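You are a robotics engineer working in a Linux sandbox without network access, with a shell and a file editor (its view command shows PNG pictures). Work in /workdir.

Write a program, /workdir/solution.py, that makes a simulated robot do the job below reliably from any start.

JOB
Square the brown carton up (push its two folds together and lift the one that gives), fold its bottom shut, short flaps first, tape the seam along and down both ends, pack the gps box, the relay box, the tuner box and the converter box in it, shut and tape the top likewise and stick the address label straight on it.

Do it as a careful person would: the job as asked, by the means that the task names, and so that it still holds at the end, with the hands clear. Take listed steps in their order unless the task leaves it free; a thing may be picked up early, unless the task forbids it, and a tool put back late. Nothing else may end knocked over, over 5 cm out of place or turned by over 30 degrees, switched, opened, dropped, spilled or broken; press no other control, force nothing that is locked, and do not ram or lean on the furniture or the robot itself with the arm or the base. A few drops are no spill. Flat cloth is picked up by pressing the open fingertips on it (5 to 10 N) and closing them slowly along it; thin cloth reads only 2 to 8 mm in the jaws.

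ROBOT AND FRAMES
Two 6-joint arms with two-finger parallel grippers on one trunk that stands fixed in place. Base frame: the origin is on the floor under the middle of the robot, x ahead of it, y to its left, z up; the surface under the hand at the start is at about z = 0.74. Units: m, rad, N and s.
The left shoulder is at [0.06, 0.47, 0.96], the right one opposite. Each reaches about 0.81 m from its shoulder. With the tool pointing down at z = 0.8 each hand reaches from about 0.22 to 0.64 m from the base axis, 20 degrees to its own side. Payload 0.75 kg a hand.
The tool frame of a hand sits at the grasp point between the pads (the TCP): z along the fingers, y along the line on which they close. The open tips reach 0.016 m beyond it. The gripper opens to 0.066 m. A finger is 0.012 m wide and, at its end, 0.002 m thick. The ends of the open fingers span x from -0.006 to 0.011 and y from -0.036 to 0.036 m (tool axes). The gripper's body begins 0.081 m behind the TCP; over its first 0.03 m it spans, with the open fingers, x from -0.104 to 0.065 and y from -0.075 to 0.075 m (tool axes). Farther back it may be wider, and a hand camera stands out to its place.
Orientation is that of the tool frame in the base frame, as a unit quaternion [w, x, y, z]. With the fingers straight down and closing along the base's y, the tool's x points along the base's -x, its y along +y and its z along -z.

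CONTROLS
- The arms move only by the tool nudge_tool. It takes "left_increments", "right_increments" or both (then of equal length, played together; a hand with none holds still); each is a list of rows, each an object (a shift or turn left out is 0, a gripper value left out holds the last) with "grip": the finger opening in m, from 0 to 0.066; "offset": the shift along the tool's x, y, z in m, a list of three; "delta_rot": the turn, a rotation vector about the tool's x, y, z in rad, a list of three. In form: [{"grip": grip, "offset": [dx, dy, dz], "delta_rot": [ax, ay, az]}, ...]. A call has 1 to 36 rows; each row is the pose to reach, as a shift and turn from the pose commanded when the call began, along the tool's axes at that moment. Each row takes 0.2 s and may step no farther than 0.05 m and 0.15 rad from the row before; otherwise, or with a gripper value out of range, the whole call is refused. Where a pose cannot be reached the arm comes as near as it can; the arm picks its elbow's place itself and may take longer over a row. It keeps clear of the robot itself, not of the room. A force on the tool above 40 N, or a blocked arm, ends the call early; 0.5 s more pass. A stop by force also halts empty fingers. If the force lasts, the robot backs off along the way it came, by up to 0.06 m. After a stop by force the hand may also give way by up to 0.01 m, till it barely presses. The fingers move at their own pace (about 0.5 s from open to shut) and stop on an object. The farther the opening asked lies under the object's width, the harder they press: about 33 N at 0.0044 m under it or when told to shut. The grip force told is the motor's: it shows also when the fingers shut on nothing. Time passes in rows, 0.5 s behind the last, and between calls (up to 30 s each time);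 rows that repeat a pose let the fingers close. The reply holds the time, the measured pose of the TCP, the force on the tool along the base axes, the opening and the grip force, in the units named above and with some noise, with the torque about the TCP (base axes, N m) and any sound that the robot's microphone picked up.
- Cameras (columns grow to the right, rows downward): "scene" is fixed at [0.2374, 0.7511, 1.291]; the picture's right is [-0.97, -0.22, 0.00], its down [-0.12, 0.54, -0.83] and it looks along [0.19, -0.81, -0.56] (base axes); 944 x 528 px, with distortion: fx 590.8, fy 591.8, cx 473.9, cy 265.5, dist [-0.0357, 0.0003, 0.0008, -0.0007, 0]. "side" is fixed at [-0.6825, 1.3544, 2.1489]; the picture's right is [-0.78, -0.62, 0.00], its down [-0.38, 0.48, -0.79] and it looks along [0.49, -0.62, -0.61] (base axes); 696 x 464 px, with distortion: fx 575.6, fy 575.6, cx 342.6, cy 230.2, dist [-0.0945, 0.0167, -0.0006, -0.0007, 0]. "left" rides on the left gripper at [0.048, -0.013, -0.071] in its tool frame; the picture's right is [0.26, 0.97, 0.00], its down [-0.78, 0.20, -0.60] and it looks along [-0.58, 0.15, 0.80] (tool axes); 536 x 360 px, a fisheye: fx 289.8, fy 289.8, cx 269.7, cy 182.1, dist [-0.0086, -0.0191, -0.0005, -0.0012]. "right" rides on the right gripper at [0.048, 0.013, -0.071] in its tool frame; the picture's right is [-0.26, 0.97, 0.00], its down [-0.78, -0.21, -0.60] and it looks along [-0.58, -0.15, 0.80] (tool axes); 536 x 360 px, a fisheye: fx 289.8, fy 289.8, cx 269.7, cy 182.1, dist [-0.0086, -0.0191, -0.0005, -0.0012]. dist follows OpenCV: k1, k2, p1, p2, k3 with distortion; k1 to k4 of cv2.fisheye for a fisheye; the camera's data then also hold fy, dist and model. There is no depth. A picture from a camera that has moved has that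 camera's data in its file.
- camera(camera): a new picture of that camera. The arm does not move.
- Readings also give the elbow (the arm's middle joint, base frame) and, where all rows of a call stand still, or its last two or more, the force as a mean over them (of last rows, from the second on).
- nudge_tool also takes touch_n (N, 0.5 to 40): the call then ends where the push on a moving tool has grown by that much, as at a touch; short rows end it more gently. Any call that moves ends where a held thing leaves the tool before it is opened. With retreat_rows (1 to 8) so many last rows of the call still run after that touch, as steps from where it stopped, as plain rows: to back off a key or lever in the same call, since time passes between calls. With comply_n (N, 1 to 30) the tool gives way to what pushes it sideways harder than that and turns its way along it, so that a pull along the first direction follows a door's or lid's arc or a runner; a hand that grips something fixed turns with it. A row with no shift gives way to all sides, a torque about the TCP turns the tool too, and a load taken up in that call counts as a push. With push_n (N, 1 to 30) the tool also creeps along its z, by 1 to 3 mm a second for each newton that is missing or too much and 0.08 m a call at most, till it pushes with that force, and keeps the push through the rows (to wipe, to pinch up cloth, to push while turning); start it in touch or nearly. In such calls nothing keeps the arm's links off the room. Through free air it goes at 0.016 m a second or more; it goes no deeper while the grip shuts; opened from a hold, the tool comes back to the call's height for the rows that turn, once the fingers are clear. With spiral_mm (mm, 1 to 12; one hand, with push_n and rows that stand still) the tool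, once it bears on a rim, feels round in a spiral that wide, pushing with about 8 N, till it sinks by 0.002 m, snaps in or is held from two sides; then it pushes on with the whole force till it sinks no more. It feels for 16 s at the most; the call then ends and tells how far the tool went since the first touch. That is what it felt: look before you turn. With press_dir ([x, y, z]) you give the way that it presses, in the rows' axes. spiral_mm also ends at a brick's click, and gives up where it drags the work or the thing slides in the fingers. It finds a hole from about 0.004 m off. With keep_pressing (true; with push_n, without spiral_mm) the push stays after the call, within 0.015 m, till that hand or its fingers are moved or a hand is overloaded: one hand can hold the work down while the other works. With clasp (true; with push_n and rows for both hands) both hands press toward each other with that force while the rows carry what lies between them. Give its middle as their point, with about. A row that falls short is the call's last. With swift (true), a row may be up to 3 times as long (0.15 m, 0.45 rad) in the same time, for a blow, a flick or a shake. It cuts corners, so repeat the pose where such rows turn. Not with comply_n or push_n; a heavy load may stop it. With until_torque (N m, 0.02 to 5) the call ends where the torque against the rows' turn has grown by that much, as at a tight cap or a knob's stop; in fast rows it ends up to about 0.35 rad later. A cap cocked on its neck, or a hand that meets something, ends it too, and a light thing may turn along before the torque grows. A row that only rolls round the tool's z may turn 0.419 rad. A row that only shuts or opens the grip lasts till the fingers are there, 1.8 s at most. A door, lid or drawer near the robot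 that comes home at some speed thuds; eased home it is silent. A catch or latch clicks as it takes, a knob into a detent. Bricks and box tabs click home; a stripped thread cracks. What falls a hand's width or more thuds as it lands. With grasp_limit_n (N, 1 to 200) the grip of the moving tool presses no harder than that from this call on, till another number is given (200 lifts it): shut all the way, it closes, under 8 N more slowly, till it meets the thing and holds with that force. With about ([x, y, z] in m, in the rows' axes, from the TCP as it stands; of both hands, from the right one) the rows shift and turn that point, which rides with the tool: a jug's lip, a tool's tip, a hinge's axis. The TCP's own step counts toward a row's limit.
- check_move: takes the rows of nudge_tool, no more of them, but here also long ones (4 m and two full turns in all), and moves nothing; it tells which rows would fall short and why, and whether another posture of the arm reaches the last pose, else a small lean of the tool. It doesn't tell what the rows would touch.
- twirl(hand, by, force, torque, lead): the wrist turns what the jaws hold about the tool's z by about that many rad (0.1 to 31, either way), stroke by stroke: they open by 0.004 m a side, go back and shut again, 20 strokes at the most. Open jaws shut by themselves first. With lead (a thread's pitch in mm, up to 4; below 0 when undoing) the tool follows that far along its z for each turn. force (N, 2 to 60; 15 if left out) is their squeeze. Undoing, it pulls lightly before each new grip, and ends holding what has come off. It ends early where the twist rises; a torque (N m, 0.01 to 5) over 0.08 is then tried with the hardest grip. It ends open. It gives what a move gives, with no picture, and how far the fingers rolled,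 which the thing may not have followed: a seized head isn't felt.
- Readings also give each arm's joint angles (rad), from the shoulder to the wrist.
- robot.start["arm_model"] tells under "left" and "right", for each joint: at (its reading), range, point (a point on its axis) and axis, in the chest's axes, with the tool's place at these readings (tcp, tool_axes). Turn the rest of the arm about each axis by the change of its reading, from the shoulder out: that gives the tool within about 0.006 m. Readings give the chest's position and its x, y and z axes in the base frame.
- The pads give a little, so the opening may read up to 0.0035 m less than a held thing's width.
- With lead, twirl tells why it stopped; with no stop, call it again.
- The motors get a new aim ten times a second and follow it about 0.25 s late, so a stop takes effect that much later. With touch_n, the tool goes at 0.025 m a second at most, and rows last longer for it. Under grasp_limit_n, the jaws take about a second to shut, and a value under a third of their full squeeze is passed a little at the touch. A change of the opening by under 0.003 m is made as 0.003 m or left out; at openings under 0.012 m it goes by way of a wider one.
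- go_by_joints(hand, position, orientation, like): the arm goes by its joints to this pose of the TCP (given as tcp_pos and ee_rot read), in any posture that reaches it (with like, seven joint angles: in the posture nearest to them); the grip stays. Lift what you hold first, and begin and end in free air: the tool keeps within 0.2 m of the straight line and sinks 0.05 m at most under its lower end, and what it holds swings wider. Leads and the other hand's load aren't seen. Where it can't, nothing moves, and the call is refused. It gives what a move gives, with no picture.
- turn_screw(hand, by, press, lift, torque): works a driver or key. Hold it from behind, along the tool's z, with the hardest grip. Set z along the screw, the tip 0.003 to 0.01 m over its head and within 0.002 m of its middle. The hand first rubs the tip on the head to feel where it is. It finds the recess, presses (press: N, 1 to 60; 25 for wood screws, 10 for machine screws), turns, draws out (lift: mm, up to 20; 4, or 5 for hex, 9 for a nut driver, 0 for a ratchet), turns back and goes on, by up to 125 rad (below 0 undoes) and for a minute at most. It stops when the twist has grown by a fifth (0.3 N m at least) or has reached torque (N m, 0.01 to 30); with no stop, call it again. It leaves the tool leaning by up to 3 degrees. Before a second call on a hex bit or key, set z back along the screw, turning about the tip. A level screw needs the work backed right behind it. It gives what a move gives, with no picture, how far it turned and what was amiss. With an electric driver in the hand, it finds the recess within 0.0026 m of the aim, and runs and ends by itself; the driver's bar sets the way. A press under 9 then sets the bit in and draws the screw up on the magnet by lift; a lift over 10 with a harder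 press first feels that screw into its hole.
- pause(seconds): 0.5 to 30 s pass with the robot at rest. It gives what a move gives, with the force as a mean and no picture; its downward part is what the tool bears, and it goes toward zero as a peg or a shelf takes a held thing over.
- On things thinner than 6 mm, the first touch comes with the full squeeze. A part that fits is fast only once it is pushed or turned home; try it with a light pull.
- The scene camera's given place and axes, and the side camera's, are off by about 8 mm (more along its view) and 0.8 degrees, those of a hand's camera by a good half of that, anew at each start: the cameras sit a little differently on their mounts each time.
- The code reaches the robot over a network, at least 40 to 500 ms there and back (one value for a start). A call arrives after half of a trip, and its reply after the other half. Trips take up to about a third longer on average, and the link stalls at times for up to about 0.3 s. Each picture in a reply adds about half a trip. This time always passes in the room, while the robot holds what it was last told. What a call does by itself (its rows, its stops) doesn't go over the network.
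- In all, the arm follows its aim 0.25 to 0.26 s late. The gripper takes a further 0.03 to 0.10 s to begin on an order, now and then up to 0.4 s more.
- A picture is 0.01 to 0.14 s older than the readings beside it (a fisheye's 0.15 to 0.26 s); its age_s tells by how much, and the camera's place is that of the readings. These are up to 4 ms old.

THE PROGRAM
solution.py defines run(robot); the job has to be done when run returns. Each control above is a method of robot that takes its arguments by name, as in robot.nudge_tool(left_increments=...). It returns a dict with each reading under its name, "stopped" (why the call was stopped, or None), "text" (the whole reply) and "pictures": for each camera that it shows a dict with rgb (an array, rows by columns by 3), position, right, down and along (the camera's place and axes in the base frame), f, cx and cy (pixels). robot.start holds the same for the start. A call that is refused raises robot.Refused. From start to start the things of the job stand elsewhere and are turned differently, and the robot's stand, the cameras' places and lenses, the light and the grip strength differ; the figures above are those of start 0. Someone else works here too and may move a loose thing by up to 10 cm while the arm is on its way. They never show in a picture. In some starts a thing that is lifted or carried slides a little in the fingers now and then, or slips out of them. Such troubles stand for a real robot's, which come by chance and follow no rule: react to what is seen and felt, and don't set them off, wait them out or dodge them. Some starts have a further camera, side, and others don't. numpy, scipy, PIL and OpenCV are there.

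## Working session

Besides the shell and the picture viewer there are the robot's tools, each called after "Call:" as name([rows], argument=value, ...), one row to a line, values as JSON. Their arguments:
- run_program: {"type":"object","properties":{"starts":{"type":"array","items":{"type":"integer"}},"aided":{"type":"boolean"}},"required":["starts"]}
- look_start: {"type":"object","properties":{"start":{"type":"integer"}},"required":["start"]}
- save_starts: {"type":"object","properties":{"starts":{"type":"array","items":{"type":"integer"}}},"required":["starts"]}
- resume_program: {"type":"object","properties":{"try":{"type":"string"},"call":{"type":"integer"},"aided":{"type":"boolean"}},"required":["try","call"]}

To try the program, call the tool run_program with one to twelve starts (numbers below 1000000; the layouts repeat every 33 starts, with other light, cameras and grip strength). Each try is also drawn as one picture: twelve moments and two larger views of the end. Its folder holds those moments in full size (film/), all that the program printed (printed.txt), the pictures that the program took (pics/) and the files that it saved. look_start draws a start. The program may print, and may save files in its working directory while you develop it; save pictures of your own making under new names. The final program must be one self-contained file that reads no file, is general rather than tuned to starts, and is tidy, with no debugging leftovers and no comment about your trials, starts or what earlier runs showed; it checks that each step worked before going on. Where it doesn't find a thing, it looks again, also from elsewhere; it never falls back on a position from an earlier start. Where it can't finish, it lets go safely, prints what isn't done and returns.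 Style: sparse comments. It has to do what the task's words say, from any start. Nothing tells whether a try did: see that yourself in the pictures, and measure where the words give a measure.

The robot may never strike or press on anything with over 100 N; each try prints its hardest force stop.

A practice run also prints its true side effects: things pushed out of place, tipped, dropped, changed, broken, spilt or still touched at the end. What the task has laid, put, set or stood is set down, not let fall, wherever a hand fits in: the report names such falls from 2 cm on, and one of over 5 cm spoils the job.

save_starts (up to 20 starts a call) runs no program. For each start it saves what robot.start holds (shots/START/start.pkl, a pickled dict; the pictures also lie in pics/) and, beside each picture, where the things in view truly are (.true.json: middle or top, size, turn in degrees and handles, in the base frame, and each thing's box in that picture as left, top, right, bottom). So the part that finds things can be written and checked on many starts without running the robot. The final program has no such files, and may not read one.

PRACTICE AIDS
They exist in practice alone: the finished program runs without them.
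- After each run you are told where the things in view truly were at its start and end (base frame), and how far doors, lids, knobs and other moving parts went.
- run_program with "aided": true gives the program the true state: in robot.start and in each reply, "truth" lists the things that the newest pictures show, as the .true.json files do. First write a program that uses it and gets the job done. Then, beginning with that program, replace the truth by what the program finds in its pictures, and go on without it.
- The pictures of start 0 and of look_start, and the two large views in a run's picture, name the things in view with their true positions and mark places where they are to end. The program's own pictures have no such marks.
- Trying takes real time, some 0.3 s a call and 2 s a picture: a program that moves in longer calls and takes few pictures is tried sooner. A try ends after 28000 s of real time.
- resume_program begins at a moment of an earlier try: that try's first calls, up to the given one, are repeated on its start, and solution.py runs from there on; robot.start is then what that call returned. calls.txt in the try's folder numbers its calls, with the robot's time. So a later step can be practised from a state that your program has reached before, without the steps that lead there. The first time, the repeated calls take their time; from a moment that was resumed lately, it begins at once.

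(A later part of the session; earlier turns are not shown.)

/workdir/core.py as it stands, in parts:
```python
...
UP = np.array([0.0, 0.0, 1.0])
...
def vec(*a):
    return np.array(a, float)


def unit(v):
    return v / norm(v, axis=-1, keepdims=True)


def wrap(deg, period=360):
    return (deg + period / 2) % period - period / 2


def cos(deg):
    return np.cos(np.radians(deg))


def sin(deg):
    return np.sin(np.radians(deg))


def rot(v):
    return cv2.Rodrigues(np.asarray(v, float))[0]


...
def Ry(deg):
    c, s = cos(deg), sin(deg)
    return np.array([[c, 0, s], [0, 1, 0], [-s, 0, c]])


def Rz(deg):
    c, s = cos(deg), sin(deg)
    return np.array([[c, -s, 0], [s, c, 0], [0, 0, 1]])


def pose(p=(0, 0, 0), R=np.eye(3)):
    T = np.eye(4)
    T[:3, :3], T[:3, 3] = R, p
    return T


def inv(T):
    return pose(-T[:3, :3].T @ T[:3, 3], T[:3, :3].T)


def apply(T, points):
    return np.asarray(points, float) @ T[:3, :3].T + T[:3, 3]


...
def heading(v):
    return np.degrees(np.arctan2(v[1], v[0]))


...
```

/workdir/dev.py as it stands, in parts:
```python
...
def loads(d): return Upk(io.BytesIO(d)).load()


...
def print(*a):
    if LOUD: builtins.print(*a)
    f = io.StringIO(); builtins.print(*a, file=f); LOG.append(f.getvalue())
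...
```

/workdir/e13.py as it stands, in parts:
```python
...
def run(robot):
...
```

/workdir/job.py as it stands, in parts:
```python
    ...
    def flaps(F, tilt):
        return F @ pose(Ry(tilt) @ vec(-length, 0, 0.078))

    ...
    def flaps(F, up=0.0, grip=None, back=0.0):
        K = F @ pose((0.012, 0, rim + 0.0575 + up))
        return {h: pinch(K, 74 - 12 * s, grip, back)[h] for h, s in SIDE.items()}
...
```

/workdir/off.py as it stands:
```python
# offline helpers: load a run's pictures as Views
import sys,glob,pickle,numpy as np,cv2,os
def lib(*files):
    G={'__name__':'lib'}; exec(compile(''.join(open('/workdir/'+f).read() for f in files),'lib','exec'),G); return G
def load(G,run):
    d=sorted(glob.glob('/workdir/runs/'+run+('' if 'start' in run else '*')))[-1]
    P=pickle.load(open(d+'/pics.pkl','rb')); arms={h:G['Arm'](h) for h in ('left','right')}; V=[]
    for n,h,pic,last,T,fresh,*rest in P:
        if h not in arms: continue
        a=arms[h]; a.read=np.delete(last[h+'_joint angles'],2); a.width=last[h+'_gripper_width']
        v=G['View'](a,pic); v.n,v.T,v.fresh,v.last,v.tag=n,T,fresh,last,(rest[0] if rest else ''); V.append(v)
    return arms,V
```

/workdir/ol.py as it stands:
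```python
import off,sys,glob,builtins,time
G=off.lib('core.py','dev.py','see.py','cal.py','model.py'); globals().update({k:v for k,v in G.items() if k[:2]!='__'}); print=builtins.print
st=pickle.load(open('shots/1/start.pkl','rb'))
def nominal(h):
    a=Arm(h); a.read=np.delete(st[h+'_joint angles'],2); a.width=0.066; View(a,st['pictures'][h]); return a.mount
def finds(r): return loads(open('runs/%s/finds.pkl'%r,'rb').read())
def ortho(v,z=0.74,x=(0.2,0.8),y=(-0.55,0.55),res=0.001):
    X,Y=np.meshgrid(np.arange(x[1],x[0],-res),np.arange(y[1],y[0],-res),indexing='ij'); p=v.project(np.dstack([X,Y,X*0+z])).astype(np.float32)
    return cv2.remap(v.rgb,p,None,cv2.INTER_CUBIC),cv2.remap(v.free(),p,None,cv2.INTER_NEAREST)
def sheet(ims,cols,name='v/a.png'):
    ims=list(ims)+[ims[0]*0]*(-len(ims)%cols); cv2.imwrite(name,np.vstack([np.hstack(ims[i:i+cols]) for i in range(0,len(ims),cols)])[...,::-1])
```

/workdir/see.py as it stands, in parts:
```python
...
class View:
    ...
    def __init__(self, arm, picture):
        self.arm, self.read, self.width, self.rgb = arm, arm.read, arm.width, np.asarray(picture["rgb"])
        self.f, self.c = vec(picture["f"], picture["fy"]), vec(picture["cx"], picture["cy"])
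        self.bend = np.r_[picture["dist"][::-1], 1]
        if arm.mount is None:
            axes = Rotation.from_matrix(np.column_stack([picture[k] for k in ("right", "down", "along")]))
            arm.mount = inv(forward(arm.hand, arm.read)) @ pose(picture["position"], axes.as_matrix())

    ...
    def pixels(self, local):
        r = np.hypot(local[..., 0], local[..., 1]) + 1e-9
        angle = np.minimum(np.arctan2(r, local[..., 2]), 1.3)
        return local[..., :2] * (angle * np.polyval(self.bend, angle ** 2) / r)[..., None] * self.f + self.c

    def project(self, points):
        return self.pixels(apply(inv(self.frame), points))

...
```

View /workdir/v/a.png

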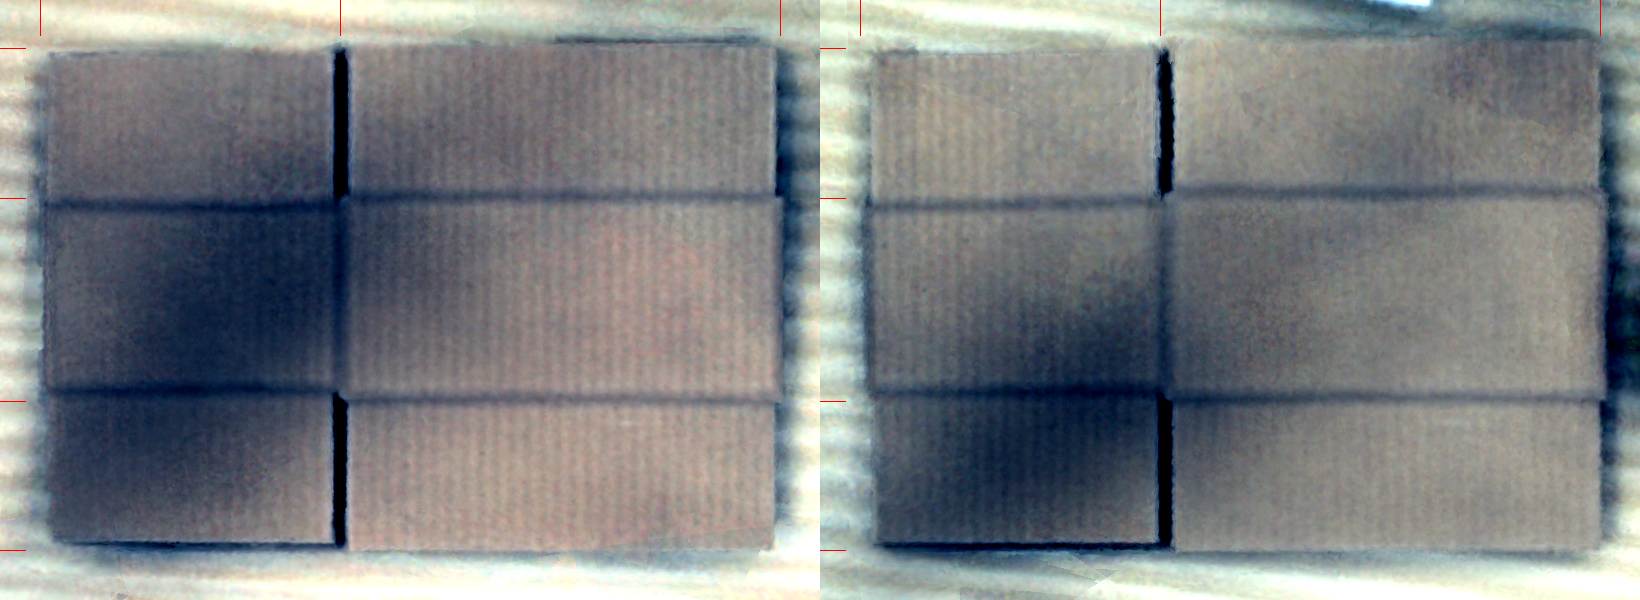

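```bash
cd /workdir && cat > fit.py <<'E'


# ----------------------------------------------------------- fitting shapes

# Brightness and two colour ratios; card differs from wood mostly in red against green.
MIX = np.float32([[0.3, 3.5, 0], [0.6, -3.5, 1], [0.1, 0, -1]])
# Where each colour lies in log(red / green) and log(green / blue), and how widely.
HUES = {"red": (1.15, 0.1, 0.35, 0.3), "orange": (0.7, 1.15, 0.22, 0.4), "green": (-0.9, 0.5, 0.4, 0.35),
        "blue": (-0.55, -0.65, 0.35, 0.25), "white": (0.05, 0.08, 0.13, 0.15)}
PAINTS = (*HUES, "black")

# edges: pairs of points; faces: parallelograms that hide what is behind them; spots: points for each colour.
Shape = namedtuple("Shape", "edges faces spots", defaults=((), {}))
Fit = namedtuple("Fit", "pose form score support")


def blurred(image, sigma):
    return cv2.GaussianBlur(image, (0, 0), sigma)


def evidence(view):
    """Per pixel: how clearly a line runs there, as a vector at twice its angle, and how near each colour it is."""
    free, rgb = view.free().astype(np.float32), view.rgb.astype(np.float32)
    rgb /= np.percentile(rgb[free > 0].max(1), 90)
    log = np.log(blurred(rgb, 1.1) + 0.06)
    x, y, xx, xy, yy = (cv2.Sobel(log @ MIX, -1, *order, scale=1 / (8 if sum(order) == 1 else 3.2))
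                        for order in ((1, 0), (0, 1), (2, 0), (1, 1), (0, 2)))
    line = np.dstack([(y * y - x * x + yy * yy - xx * xx).sum(2), -2 * (x * y + xy * (xx + yy)).sum(2)])
    energy = (x * x + y * y + xx * xx + 2 * xy * xy + yy * yy).sum(2)
    line = blurred(line, 0.8) / (blurred(energy, 2.5) + 2 * np.median(energy[free > 0]))[..., None]
    log = np.log(blurred(rgb, 0.7) + 0.03)
    ratios, light = -np.diff(log), rgb.max(2)
    paints = [np.exp(-0.25 * (((ratios - hue[:2]) / hue[2:]) ** 2).sum(2) ** 2) * (light > (0.6 if name == "white" else 0.15))
              for name, hue in HUES.items()]
    return np.dstack([line - blurred(line, 7), *paints, light < 0.3]).astype(np.float32) * free[..., None], free


def panel(corner, u, v):
    return np.array([corner, corner + u, corner + u + v, corner + v], float)


def outline(points, step=0.012, closed=True):
    points = np.array(points, float)
    runs = [np.linspace(a, c, 2 + int(round(norm(c - a), 2) / step)) for a, c in zip(points, np.roll(points, -1, 0))]
    return np.vstack([np.stack([run[:-1], run[1:]], 1) for run in runs[:None if closed else -1]])


def unhidden(points, faces, eye):
    if not len(faces):
        return np.ones(len(points), bool)
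    corner, u, v = faces[:, 0], faces[:, 1] - faces[:, 0], faces[:, 3] - faces[:, 0]
    axes = np.linalg.inv(np.stack([u, v, unit(np.cross(u, v))], 2))
    p, e = np.einsum("fij,nfj->nfi", axes, points[:, None] - corner), np.einsum("fij,fj->fi", axes, eye - corner)
    hit = p + (e - p) * (p[..., 2:] / (p[..., 2:] - e[:, 2:] + 1e-12))
    return ~((p[..., 2] * np.sign(e[:, 2]) < -0.002) & (np.abs(hit[..., :2] - 0.5) < 0.5).all(2)).any(1)


def points_of(shape):
    return np.vstack([shape.edges.reshape(-1, 3), *shape.spots.values()])


def sample(image, pixels):
    return cv2.remap(image, pixels, None, cv2.INTER_LINEAR)


class Match:
    """Rates small changes of a shape's pose and form by how well the pictures bear them out."""

    def __init__(self, views, build, F, form):
        self.F, self.form, shape = F, np.array(form, float), build(*form)
        points, self.n = points_of(shape), 2 * len(shape.edges)
        self.middle = points.mean(0)
        self.points = np.float32(points - self.middle)
        self.modes = np.float32([points_of(build(*(self.form + d))) - points for d in 1e-4 * np.eye(len(form))])
        self.modes = self.modes.reshape(len(form), *points.shape) * 1e4
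        self.lever = np.sqrt([1, 1, 1, *((np.cross(np.eye(3)[:, None], self.points) ** 2).sum(2).mean(1)),
                              *(self.modes ** 2).sum(2).max(1)])
        self.paint = np.array([PAINTS.index(name) for name, spots in shape.spots.items() for _ in spots], int)
        self.views = []
        for view in views:
            camera = inv(view.frame) @ F
            seen = unhidden(points, np.array(shape.faces), inv(camera)[:3, 3])
            seen[:self.n] = np.repeat(seen[:self.n].reshape(-1, 2).all(1), 2)
            self.views.append((view, np.float32(camera @ pose(self.middle)), seen))

    def changed(self, x):
        return self.F @ pose(self.middle + x[:3], rot(x[3:6])) @ pose(-self.middle), self.form + x[6:]

    def rate(self, X, blur):
        """For each row of changes: the score, and the highest that is to be had in these views."""
        score, most, X = 0, 1e-6, np.float32(X)
        turns = np.float32(Rotation.from_rotvec(X[:, 3:6]).as_matrix()).transpose(0, 2, 1)
        for view, camera, seen in self.views:
            n = seen[:self.n].sum()
            if n:
                points = (self.points[seen] + np.tensordot(X[:, 6:], self.modes[:, seen], 1)) @ turns + X[:, None, :3]
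                pixels = view.pixels(points @ camera[:3, :3].T + camera[:3, 3]).astype(np.float32)
                lines, paints, free = view.clues(blur)
                middles, (u, v) = (pixels[:, 1:n:2] + pixels[:, :n:2]) / 2, (pixels[:, 1:n:2] - pixels[:, :n:2]).transpose(2, 0, 1)
                length, found = np.hypot(u, v) + 1e-6, sample(lines, middles)
                score = score + ((found[..., 0] * (u * u - v * v) + found[..., 1] * 2 * u * v) / length).sum(1)
                most = most + (length * sample(free, middles)).sum(1)
                paint = self.paint[seen[self.n:]]
                for k in set(paint):
                    spots = np.ascontiguousarray(pixels[:, n:][:, paint == k])
                    score, most = score + 6 * sample(paints[k], spots).sum(1), most + 6 * sample(free, spots).sum(1)
        return score + 0 * X[:, 0], most + 0 * X[:, 0]


def fit(views, build, F, reach, form=(), wide=True):
    """Seeks the shape build(*form) within `reach` (shift, turn in rad, form) of F, from coarse to fine."""
    random, reach = np.random.default_rng(0), np.array(reach, float)
    match = Match(views, build, F, form)
    X = np.zeros((1, len(reach)))
    if wide:
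        X = random.uniform(-1, 1, (6000, len(reach))) * reach * (reach * match.lever > 0.02)
        X = X[np.argsort(-np.concatenate([match.rate(part, 7)[0] for part in np.split(X, 6)]))]
        apart = norm((X[:400, None] - X[:400]) * match.lever, axis=2) + np.tri(400)
        X = X[:400][apart.min(0) > 0.012][:24]
    centre = np.zeros(len(reach))
    for blur, step, keep in ((4, 0.006, 24), (2, 0.003, 8), (1, 0.0015, 1), (0.3, 0.0008, 1))[0 if wide else 1:]:
        X = X[:keep]
        if keep == 1:
            F, form = match.changed(X[0])
            match, centre, X = Match(views, build, F, form), centre - X[0], 0 * X
        for shrink in (1, 1, 0.7, 0.5, 0.3):
            moves = random.normal(size=(len(X), 30 + 150 // len(X), len(reach))) * np.minimum(step / match.lever, reach / 2)
            moves[:, 0] = 0
            tried = X[:, None] + shrink * moves * random.uniform(size=moves.shape)
            score, most = (a.reshape(len(X), -1) for a in match.rate(tried.reshape(-1, len(reach)), blur))
            rating = score - 0.03 * most - 3 * (((tried - centre) / (reach + 1e-9)) ** 2).sum(2)
            X = tried[np.arange(len(X)), rating.argmax(1)][np.argsort(-rating.max(1))]
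    score, most = match.rate(X, 0.3)
    return Fit(*match.changed(X[0]), score[0] - 0.15 * most[0], score[0] / most[0])
E
python3 - <<'E'
s=open('/workdir/see.py').read()
s=s.replace('''        self.bend = np.r_[picture["dist"][::-1], 1]
''','''        self.bend, self.known = [*picture["dist"][::-1], 1.0], {}
''')
s=s.replace('''        angle = np.minimum(np.arctan2(r, local[..., 2]), 1.3)
        return local[..., :2] * (angle * np.polyval(self.bend, angle ** 2) / r)[..., None] * self.f + self.c
''','''        angle = np.minimum(np.arctan2(r, local[..., 2]), 1.3)
        return local[..., :2] * (angle * np.polyval(np.array(self.bend, r.dtype), angle ** 2) / r)[..., None] * self.f + self.c
''')
s+='''
    def clues(self, blur):
        if not self.known:
            self.known[0] = evidence(self)
        if blur not in self.known:
            found, free = self.known[0]
            found = blurred(found, blur)
            self.known[blur] = found[..., :2] * max(1, blur / 2), cv2.split(found)[2:], free
        return self.known[blur]
'''
open('/workdir/see.py','w').write(s)
E
cat > model.py <<'E'


# ------------------------------------------------------------------ shapes

TABLE, TOP, BOTTOM = 0.74, 0.1025, 0.1765
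WALL, FLAP, CARD = 0.101, 0.075, 0.0035


def card(faces):
    return Shape(np.vstack([outline(face) for face in faces]), faces)


def flat_carton():
    """Its upper layer, a short wall and a long one with their flaps."""
    faces = []
    for left, right, half, z, drop in ((0.11, -0.04, 0.047, 0.007, 0.005), (-0.04, -0.26, 0.0505, 0.0122, 0)):
        along = vec(0, right - left, drop)
        faces.append(panel(vec(-half, left, z), along, vec(2 * half, 0, 0)))
        faces += [panel(vec(s * half, left - CARD, z), along + vec(0, 2 * CARD, 0), vec(s * FLAP, 0, 0)) for s in (1, -1)]
    return card(faces)


def carton(rim, shear, shorts, longs):
    """Standing, with the upper flaps at these angles. If the rim is high, it stands on its other flaps."""
    corners = [vec(x, y + shear * x, 0) for x, y in ((0.076, -0.111), (0.076, 0.111), (-0.076, 0.111), (-0.076, -0.111))]
    faces, foot = [], rim - WALL
    for k, (a, c) in enumerate(zip(corners, corners[1:] + corners[:1])):
        along, angle, low = unit(c - a), (longs, shorts)[k % 2], CARD * (k % 2)
        inset, width = a + along * (CARD + 0.001), c - a - along * 2 * (CARD + 0.001)
        faces.append(panel(a + UP * (foot + low), c - a, UP * (WALL - 2 * low)))
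        if longs < 80 or not low:
            faces.append(panel(inset + UP * (rim - low), width, FLAP * (UP * cos(angle) + np.cross(UP, along) * sin(angle))))
        if foot > 0.01:
            faces.append(panel(inset + UP * (foot + low), width, -UP * FLAP))
    return card(faces)


def lying(rim):
    def build(shear):
        shape, T = carton(rim, -shear, 0, 0), pose((0, 0, 0.077), Ry(-90))
        return Shape(apply(T, shape.edges), apply(T, shape.faces))
    return build


def gaping(rim):
    return lambda shear: carton(rim, shear, 0, 0)


def tucked(rim):
    return lambda shear, shorts: carton(rim, shear, shorts, 0)


def closed(rim):
    return lambda shear: carton(rim, shear, 90, 90)


# For each state: its shape, the usual form and how far that may differ.
STATES_ = {"flat": (flat_carton, (), ()), "tube": (lying(BOTTOM), (0,), (0.25,)), "upside down": (gaping(BOTTOM), (0,), (0.15,)),
          "half shut below": (tucked(BOTTOM), (0, 94), (0.15, 12)), "shut below": (closed(BOTTOM), (0,), (0.15,)),
          "on its side": (lying(TOP), (0,), (0.15,)), "open": (gaping(TOP), (0,), (0.15,)),
          "half shut": (tucked(TOP), (0, 94), (0.15, 12)), "shut": (closed(TOP), (0,), (0.15,))}
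Box = namedtuple("Box", "size")
BOXES = {"gps": Box((0.056, 0.052, 0.032)), "relay": Box((0.078, 0.052, 0.026)), "tuner": Box((0.098, 0.036, 0.024)),
         "converter": Box((0.07, 0.046, 0.036))}
E
sed -i "s/'cal.py','model.py')/'cal.py','fit.py','model.py')/" ol.py
cat >> ol.py <<'E'
def finds(r):
    F=loads(open('runs/%s/finds.pkl'%r,'rb').read())
    for f in F:
        for v in f[1]: v.known={}
    return F
def draw(v,shape,F,col=(0,255,255),im=None,k=1):
    im=cv2.resize(v.rgb,None,fx=k,fy=k,interpolation=cv2.INTER_CUBIC) if im is None else im
    eye=(inv(F)@v.frame)[:3,3]; E=shape.edges; ok=unhidden(E.reshape(-1,3),np.array(shape.faces),eye).reshape(-1,2).all(1)
    P=(v.project(apply(F,E[ok]))+0.5)*k-0.5
    for a,c in P: m=(a+c)/2; d=(c-a)*0.2; cv2.line(im,((m-d)*16).astype(int).tolist(),((m+d)*16).astype(int).tolist(),col,1,cv2.LINE_AA,4)
    for n,S in shape.spots.items():
        for p in (v.project(apply(F,S[unhidden(S,np.array(shape.faces),eye)]))+0.5)*k-0.5: cv2.circle(im,p.astype(int).tolist(),1,(255,0,255),-1)
    return im
def err(T,F): D=inv(T)@F; return np.r_[D[:3,3]*1000,wrap(heading(D[:3,0]),180)].round(1)
E
cat > t1.py <<'E'
exec(open('/workdir/ol.py').read())
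rng=np.random.default_rng(1); ims=[]; seen=set()
for r in sys.argv[1:]:
  for i,f in enumerate(finds(r)):
    if f[0]!='carton' or len(f[1])>6 or f[3][0]=='flat': continue
    state,T=f[3]; build,form,give=STATES_[state]; near=T@pose(vec(*rng.uniform(-.07,.07,2),0),Rz(rng.uniform(-15,15))); t0=time.time()
    o=fit(f[1],build,near,(0.12,0.12,0.008,0,0,0.5,*give),form)
    print(r,i,state,len(f[1]),err(T,o.pose),o.form.round(2),'lw %.2f'%cos(f[4]['brown carton left wall']['now']),'%.0f %.2f %.1fs'%(o.score,o.support,time.time()-t0))
    if state not in seen: seen.add(state); ims.append(draw(f[1][-1],build(*o.form),o.pose))
    for v in f[1]: v.known={}
sheet(ims,3)
E
python3 t1.py 121_start5
```

```text
121_start5 21 tube 2 [ 1.6 -2.4  0.8 -0.5] [0.06] lw 0.09 374 0.25 1.1s
121_start5 23 upside down 2 [ 0.   1.6  0.2 -0.2] [0.03] lw 0.02 517 0.25 1.4s
121_start5 25 half shut below 2 [ 0.8  1.7 -0.4 -0.8] [-0.   88.05] lw 0.01 826 0.31 1.3s
121_start5 27 shut below 1 [-2.6 -2.4  3.4 -0.2] [-0.03] lw 0.03 772 0.56 0.5s
121_start5 37 shut below 2 [0.3 0.4 0.5 0. ] [-0.02] lw 0.03 530 0.29 1.0s
121_start5 39 on its side 2 [-1.5 -3.   1.2 -0.6] [-0.06] lw 0.03 411 0.29 0.9s
121_start5 41 open 2 [ 1.2  2.3 -0.  -0.5] [0.] lw 0.03 327 0.23 1.2s
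121_start5 48 open 1 [-0.7 10.4  3.5 -1.3] [-0.03] lw 0.03 221 0.25 0.6s
121_start5 55 open 1 [ 0.5 11.1  4.1 -1.3] [-0.03] lw 0.03 209 0.24 0.6s
121_start5 62 open 1 [-0.2  9.4  5.2 -1.3] [-0.02] lw 0.03 170 0.23 0.6s
121_start5 69 open 1 [-0.2 10.2  5.7 -0.9] [-0.02] lw 0.03 128 0.21 0.6s
121_start5 71 open 2 [ 1.7  1.5  0.8 -0.6] [-0.] lw 0.03 160 0.19 1.3s
121_start5 73 open 2 [-1.2  1.4  2.3 -0.5] [0.08] lw 0.03 474 0.26 1.2sTraceback (most recent call last):
  File "/workdir/t1.py", line 7, in <module>
    o=fit(f[1],build,near,(0.12,0.12,0.008,0,0,0.5,*give),form)
  File "lib", line 736, in fit
  File "lib", line 685, in __init__
ValueError: operands could not be broadcast together with shapes (744,3) (736,3) 
```

View /workdir/v/a.png

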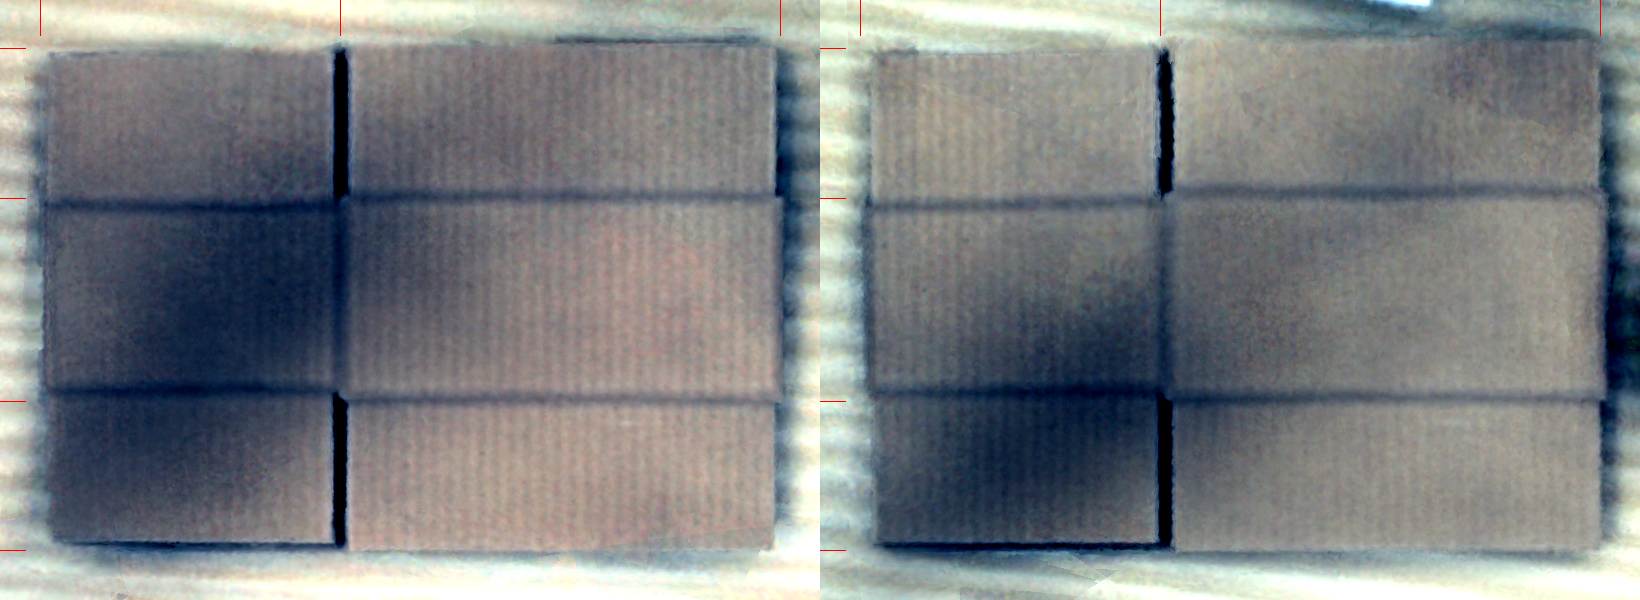

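```bash
cd /workdir && python3 - <<'E'
s=open('fit.py').read()
old=s[s.index("def outline("):s.index("def unhidden")]
new='''def outline(corners, pieces=11):
    runs = np.linspace(corners, np.roll(corners, -1, 0), pieces + 1)
    return np.stack([runs[:-1], runs[1:]], 2).reshape(-1, 2, 3)


'''
open('fit.py','w').write(s.replace(old,new))
E
python3 t1.py 121_start5 | tail -4
```

```text
121_start5 77 shut 1 [-4.3 -3.9  3.9  0. ] [0.02] lw 0.03 742 0.66 0.4s
121_start5 87 shut 2 [-50.1  -0.8  -0.3  -0.6] [-0.03] lw 0.03 591 0.34 0.7s
121_start5 94 shut 1 [ 1.5  4.3  4.4 -0.2] [0.03] lw 0.03 456 0.45 0.4s
121_start5 97 shut 2 [-0.5 -4.6 -1.6 -0.1] [0.] lw 0.03 938 0.45 0.7s
```

View /workdir/v/a.png

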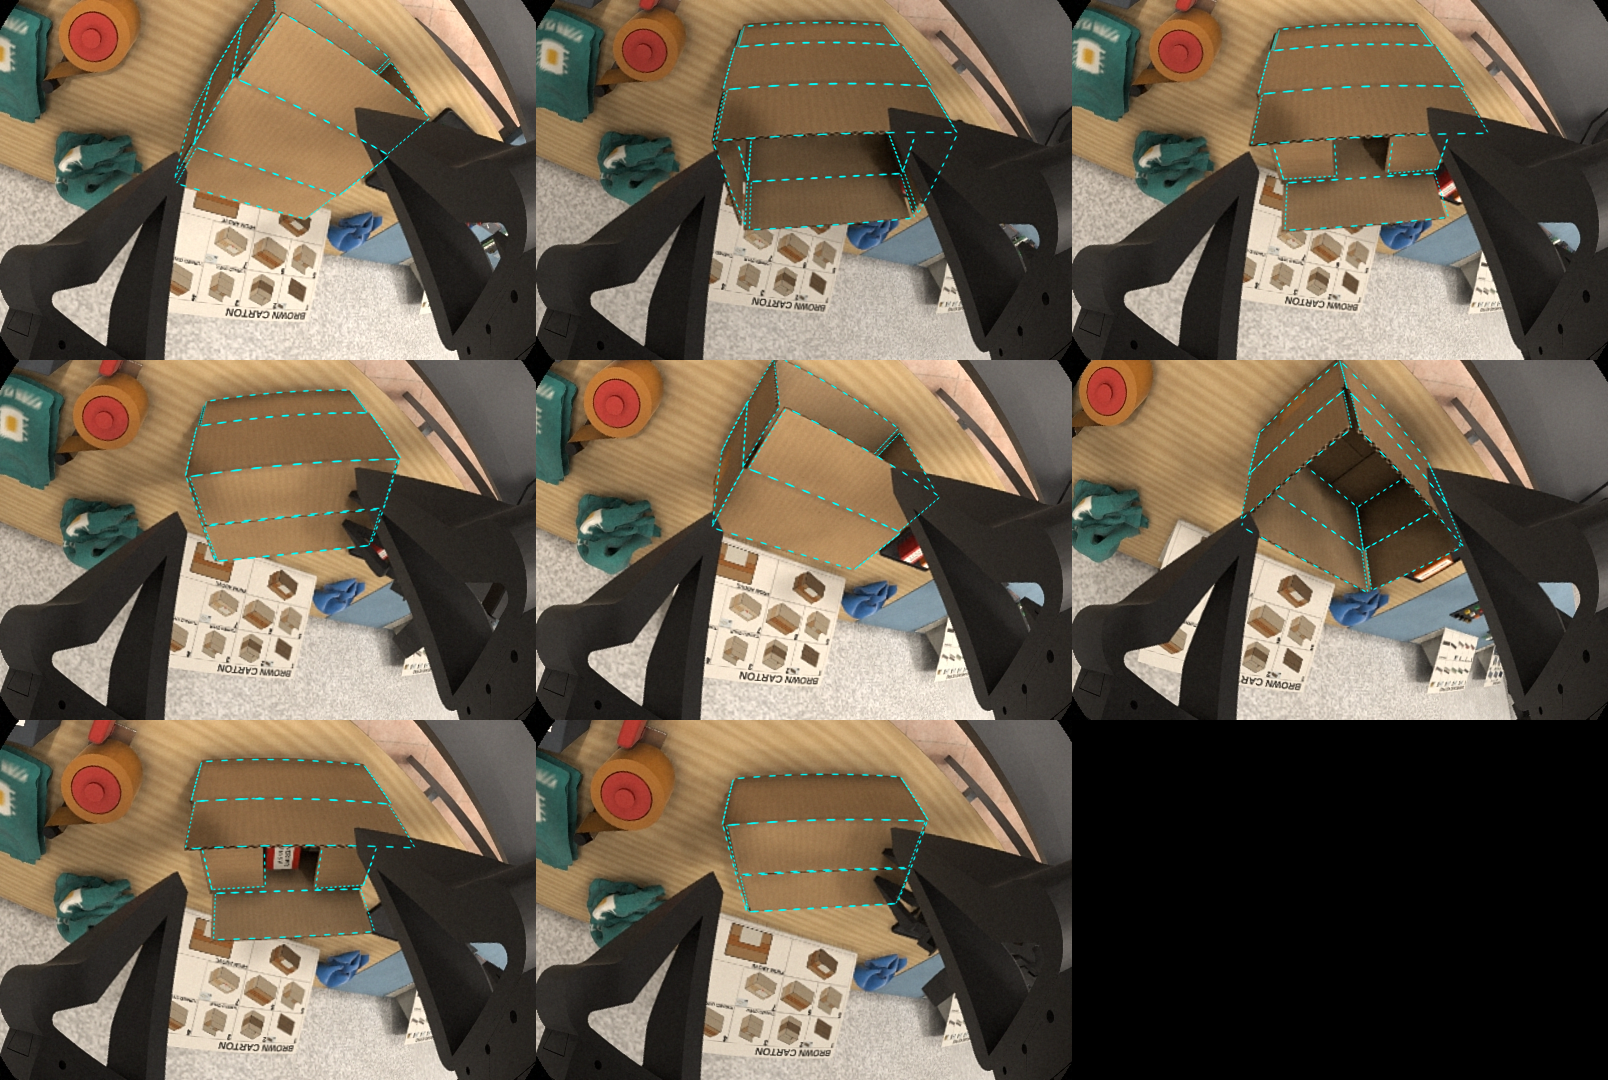

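```bash
cd /workdir && python3 - <<'E'
exec(open('/workdir/ol.py').read())
F=finds('121_start5')
print([(i,f[0],f[2] if f[0] in('look','box') else '',len(f[1])) for i,f in enumerate(F) if i>26 and (f[0]!='look' or f[2][0] in ('pack','stick_label','take_label'))])
ims=[F[87][1][0],F[87][1][1],F[97][1][0],F[97][1][1],F[29][1][0],F[31][1][0],F[33][1][0],F[33][1][1],F[35][1][0],F[43][1][0],F[45][1][0],F[46][1][0],F[48][1][0],F[89][1][0],F[91][1][0],F[92][1][0]]
sheet([cv2.resize(v.rgb,None,fx=0.75,fy=0.75,interpolation=cv2.INTER_AREA) for v in ims],4)
E
```

```text
[(27, 'carton', '', 1), (29, 'gun', '', 1), (31, 'gun', '', 1), (33, 'held', '', 2), (35, 'held', '', 2), (37, 'carton', '', 2), (39, 'carton', '', 2), (41, 'carton', '', 2), (43, 'box', ('gps',), 1), (44, 'look', ('pack', 202), 1), (45, 'box', ('gps',), 1), (46, 'look', ('pack', 210), 1), (48, 'carton', '', 1), (50, 'box', ('relay',), 1), (51, 'look', ('pack', 226), 1), (52, 'box', ('relay',), 1), (53, 'look', ('pack', 234), 1), (55, 'carton', '', 1), (57, 'box', ('tuner',), 1), (58, 'look', ('pack', 250), 1), (59, 'box', ('tuner',), 1), (60, 'look', ('pack', 258), 1), (62, 'carton', '', 1), (64, 'box', ('converter',), 1), (65, 'look', ('pack', 274), 1), (66, 'box', ('converter',), 1), (67, 'look', ('pack', 282), 1), (69, 'carton', '', 1), (71, 'carton', '', 2), (73, 'carton', '', 2), (75, 'carton', '', 2), (77, 'carton', '', 1), (79, 'gun', '', 1), (81, 'gun', '', 1), (83, 'held', '', 2), (85, 'held', '', 2), (87, 'carton', '', 2), (89, 'label', '', 1), (90, 'look', ('take_label', 384), 1), (91, 'label', '', 1), (92, 'look', ('take_label', 389), 1), (94, 'carton', '', 1), (95, 'look', ('stick_label', 398), 2), (97, 'carton', '', 2)]
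```

View /workdir/v/a.png

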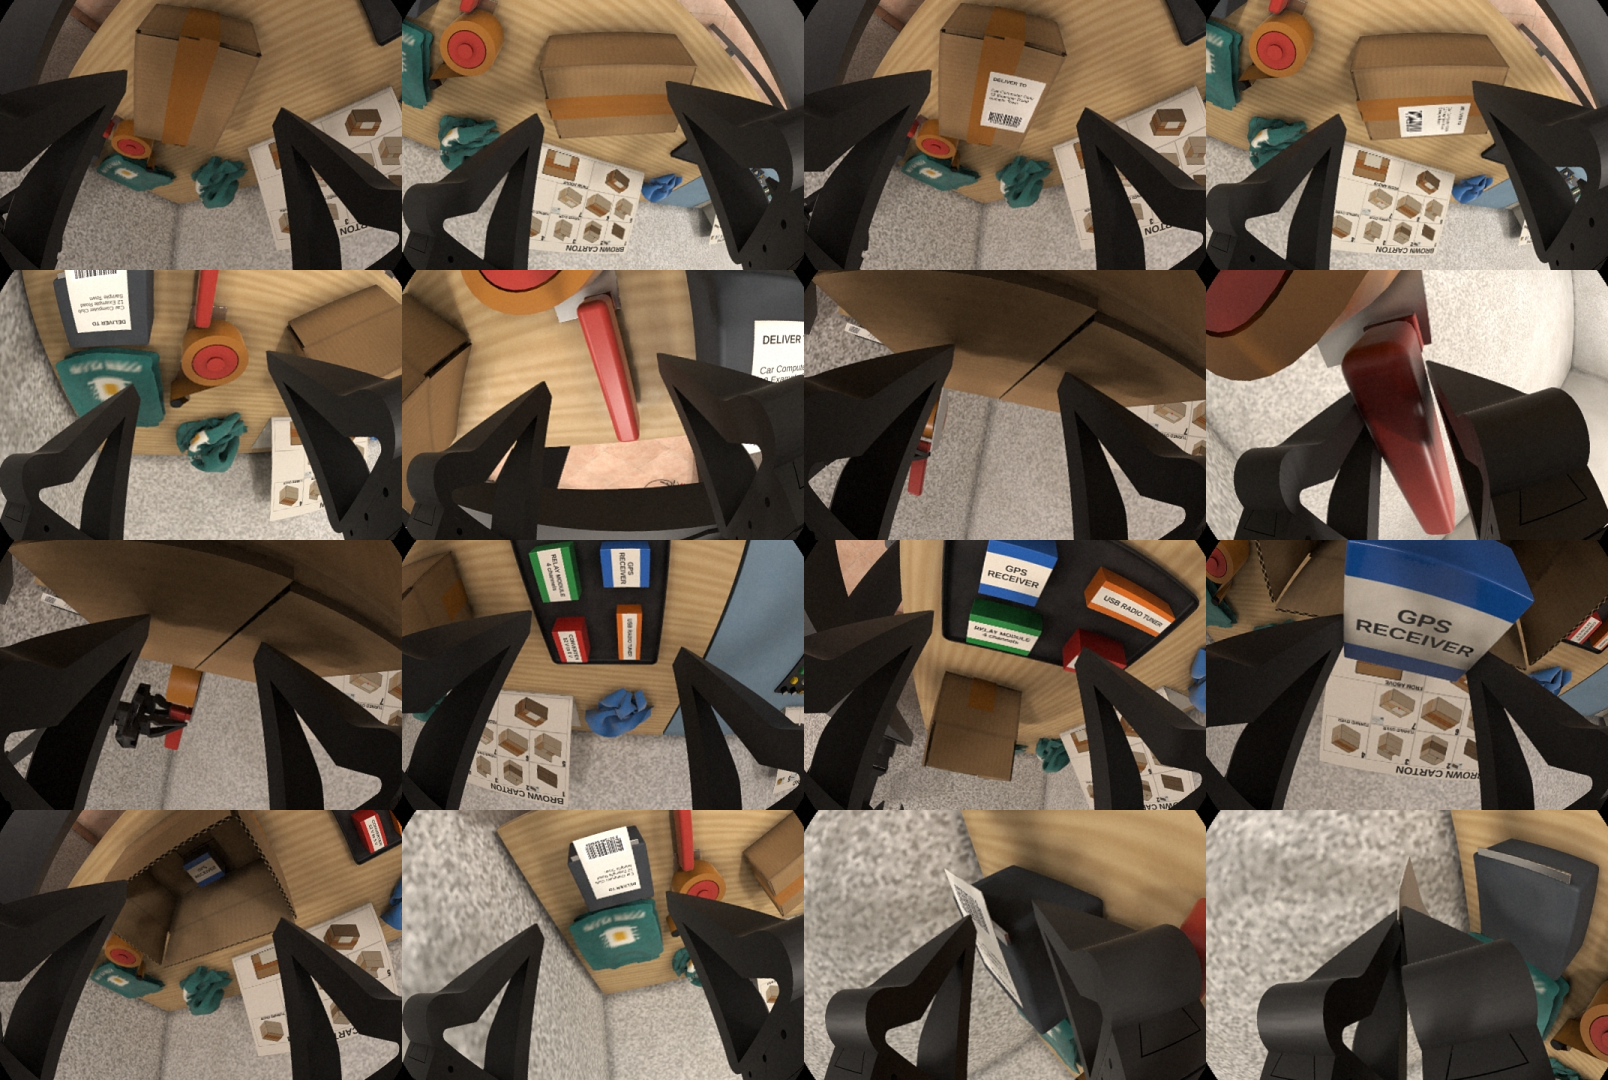

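```bash
cd /workdir && python3 - <<'E'
s=open('/workdir/see.py').read()
s=s[:s.index("\n    def clues")].replace('''self.bend, self.known = [*picture["dist"][::-1], 1.0], {}''','''self.bend = [*picture["dist"][::-1], 1]''')
open('/workdir/see.py','w').write(s)
s=open('/workdir/ol.py').read()
s=s[:s.index("def finds(r):\n    F=")]+s[s.index("def draw("):]
s+='''
def crop(v,F,z,x,y,res):
    X,Y=np.meshgrid(np.arange(x[1],x[0],-res),np.arange(y[1],y[0],-res),indexing='ij'); p=v.project(apply(F,np.dstack([X,Y,X*0+z]))).astype(np.float32)
    return cv2.remap(v.rgb,p,None,cv2.INTER_CUBIC).astype(float),cv2.remap(v.free(),p,None,cv2.INTER_NEAREST)
def mean(views,F,*a):
    c=[crop(v,F,*a) for v in views]; S=np.array([np.where(m[...,None]>0,i,np.nan) for i,m in c if m.mean()>0.5]); return np.uint8(np.clip(np.nan_to_num(np.nanmedian(S,0)),0,255))
import warnings; warnings.simplefilter('ignore')
def tbox(T,name): t=T[name+' box']; return pose((*t['centre'][:2],t['foot_top_z'][0]),Rz(t['yaw']+(0 if name=='gps' else 90)))
'''
open('/workdir/ol.py','w').write(s)
E
python3 - <<'E'
exec(open('/workdir/ol.py').read())
F=finds('121_start5'); g=[f for f in F if f[0]=='gun'][0]; V=g[1]; ims=[]
def grid(im,x,y,res,step=0.02):
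    im=im.copy()
    for a in np.arange(np.ceil(x[0]/step)*step,x[1],step): r=int((x[1]-a)/res); cv2.line(im,(0,r),(8,r),(0,255,255)); cv2.putText(im,'%d'%round(a*1000),(10,r+4),0,0.3,(0,255,255))
    for a in np.arange(np.ceil(y[0]/step)*step,y[1],step): r=int((y[1]-a)/res); cv2.line(im,(r,0),(r,8),(0,255,255)); cv2.putText(im,'%d'%round(a*1000),(r-8,18),0,0.3,(0,255,255))
    return im
a=((-0.31,0.03),(-0.03,0.13),0.0005)
for z in (0.0,0.013,0.025): ims.append(grid(mean(V,g[3],z,*a),*a))
a=((-0.06,0.06),(-0.04,0.04),0.0005)
B=[grid(mean(V,tbox(g[4],n),BOXES[n].size[2],*a),*a) for n in BOXES]
right=np.vstack([np.hstack(B[:2]),np.hstack(B[2:])]); right=np.vstack([right,np.zeros((ims[0].shape[0]-right.shape[0],right.shape[1],3),np.uint8)])
cv2.imwrite('v/a.png',np.hstack(ims+[right])[...,::-1])
# colours
for r in ('121_start5','121_start1','121_start2','121_start7','121_start8','124_start9','124_start6','124_start10'):
    F=finds(r); g=[f for f in F if f[0]=='gun'][0]; T=g[4]; l=[f for f in F if f[0]=='label'][0][3]; c=[f for f in F if f[0]=='carton'][0][3][1]
    spots={'hub':apply(g[3],(-0.102,0.082,0.027)),'roll':apply(g[3],(-0.102,0.104,0.024)),'handle':apply(g[3],(-0.24,0.033,0.008)),'label':apply(l,(0.048,-0.025,0)),'card':apply(c,(0,-0.1,0.012)),'wood':apply(c,(0.15,0,0))}
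    for n in BOXES: spots[n]=apply(tbox(T,n),(0,BOXES[n].size[1]*0.43,BOXES[n].size[2]))
    for h in (0,1):
        o=''
        for n,p in spots.items():
            C=[]
            for v in g[1][h::2]:
                u=v.project(p).round().astype(int); fr=v.free()
                if 0<=u[0]<536 and 0<=u[1]<360 and fr[u[1],u[0]]: C.append(v.rgb[u[1],u[0]]/np.percentile(v.rgb[fr>0].max(1),90))
            if C: C=np.median(C,0); L=np.log(C+0.03); o+=' %s %.2f,%.2f,%.1f'%(n[:3],L[0]-L[1],L[1]-L[2],C.max())
        print(r[-2:],h,o.replace('0.','.'))
E
```

```text
t5 0  hub .98,.16,.8 rol .45,.71,.9 han .85,.14,1.0 lab .08,.08,1.0 car .28,.39,.7 woo .23,.39,.8 gps .07,.09,1.1 rel -.79,.64,.7 tun .53,.97,.9 con 1.19,.13,.8
t5 1  hub 1.04,.14,.8 rol .43,.72,.8 han .98,.13,.9 lab .05,.07,1.2 car .26,.37,.7 woo .20,.38,.9 gps .02,.07,1.2 rel -.59,.38,.6 tun .90,1.60,.3 con 1.07,.34,.5
t1 0  hub .96,.12,.9 rol .39,.81,.7 han .95,.18,.7 lab -.01,.06,.9 car .19,.33,.6 woo .13,.32,.8 gps -.05,-.06,.9 rel -.86,.60,.7 tun .48,.65,.9 con 1.25,.16,.9
t1 1  hub 1.01,.17,.8 rol .41,.69,.8 han .88,.16,.9 lab .02,.05,1.2 car .22,.36,.7 woo .15,.34,.9 gps -.04,-.04,.9 rel -.70,.53,.7 tun .53,.76,1.0 con .96,.11,.9
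t2 0  han .93,.14,.7 lab .01,.00,1.1 car .19,.31,.8 woo .13,.28,.9 gps .00,.03,.9 rel -.95,.61,.6 tun .53,.73,.9 con 1.12,.09,.9
t2 1  hub .94,.09,.8 rol .39,.63,.8 han .98,.06,.8 lab -.00,.00,1.3 car .21,.30,.8 woo .14,.28,.9 gps .01,.04,1.0 rel -.54,.42,.6 tun .20,.14,1.1 con .69,.06,.8
t7 0  hub .96,.11,.8 rol .39,.69,.9 han .84,.10,.9 lab -.01,.03,1.0 car .19,.34,.7 woo .13,.32,.8 gps -.01,.04,1.1 rel -.95,.63,.7 tun .54,.62,.9 con 1.15,.11,.8
t7 1  hub 1.00,.09,.9 rol .40,.67,.8 han .96,.10,.9 lab .02,.01,1.2 car .23,.33,.7 woo .15,.29,.9 gps .02,.03,1.1 rel -.49,.34,.5 tun .77,1.06,.2 con 1.04,.11,.7
t8 0  hub .88,.19,.7 rol .39,.62,.8 han .89,.15,.9 lab .02,.08,.8 car .22,.35,.7 woo .15,.32,.9 gps -.01,.05,1.1 rel -.70,.55,.6 tun .62,.95,.6 con 1.12,.15,.8
t8 1  hub .97,.16,.8 rol .39,.66,.8 han .99,.16,.9 lab .01,.04,1.0 car .22,.38,.7 woo .16,.32,.9 gps .00,.07,1.0 tun .53,.80,.8 con .93,.13,.8
t9 0  hub 1.00,.19,.7 rol .48,.61,.8 han 1.02,.18,.8 lab .09,.11,.7 car .30,.43,.8 woo .26,.41,.9 gps .09,.12,1.1 rel -.00,.15,1.0 tun .05,.15,1.1 con .07,.11,1.0
t9 1  hub 1.08,.20,.8 rol .48,.74,.8 han 1.09,.21,.9 lab .08,.09,1.0 car .29,.42,.8 woo .22,.37,.9 gps .12,.14,.4 rel .06,.13,1.0 tun .10,.12,1.2
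t6 0  hub .91,.13,.6 rol .56,.42,.7 han .97,.16,.9 lab .03,.05,.9 car .23,.33,.7 woo .18,.35,.9 gps .03,.07,.9 rel -.53,.44,.8 tun .56,.90,1.0 con 1.13,.13,.9
t6 1  hub .94,.11,.8 rol .40,.54,.8 han .99,.12,.9 lab -.01,.00,1.0 car .22,.34,.8 woo .17,.32,1.0 gps .00,.00,1.0 tun .00,.03,1.0 con .00,.01,1.0
10 0  hub .91,.10,.8 rol .88,.18,.8 han .89,.10,.8 lab -.09,.00,.3 car .16,.29,.7 woo .10,.28,.8 gps -.24,-.23,.2 rel -.33,.11,.1 tun .50,.47,.5 con .90,.04,.6
10 1  hub 1.03,.15,.9 rol 1.02,.16,.8 han 1.01,.17,.8 lab .05,.06,.8 car .27,.38,.7 woo .21,.37,.9 gps -.23,-.35,.3 rel -.46,.49,.3 tun .58,.64,.6 con .93,.11,.6
```

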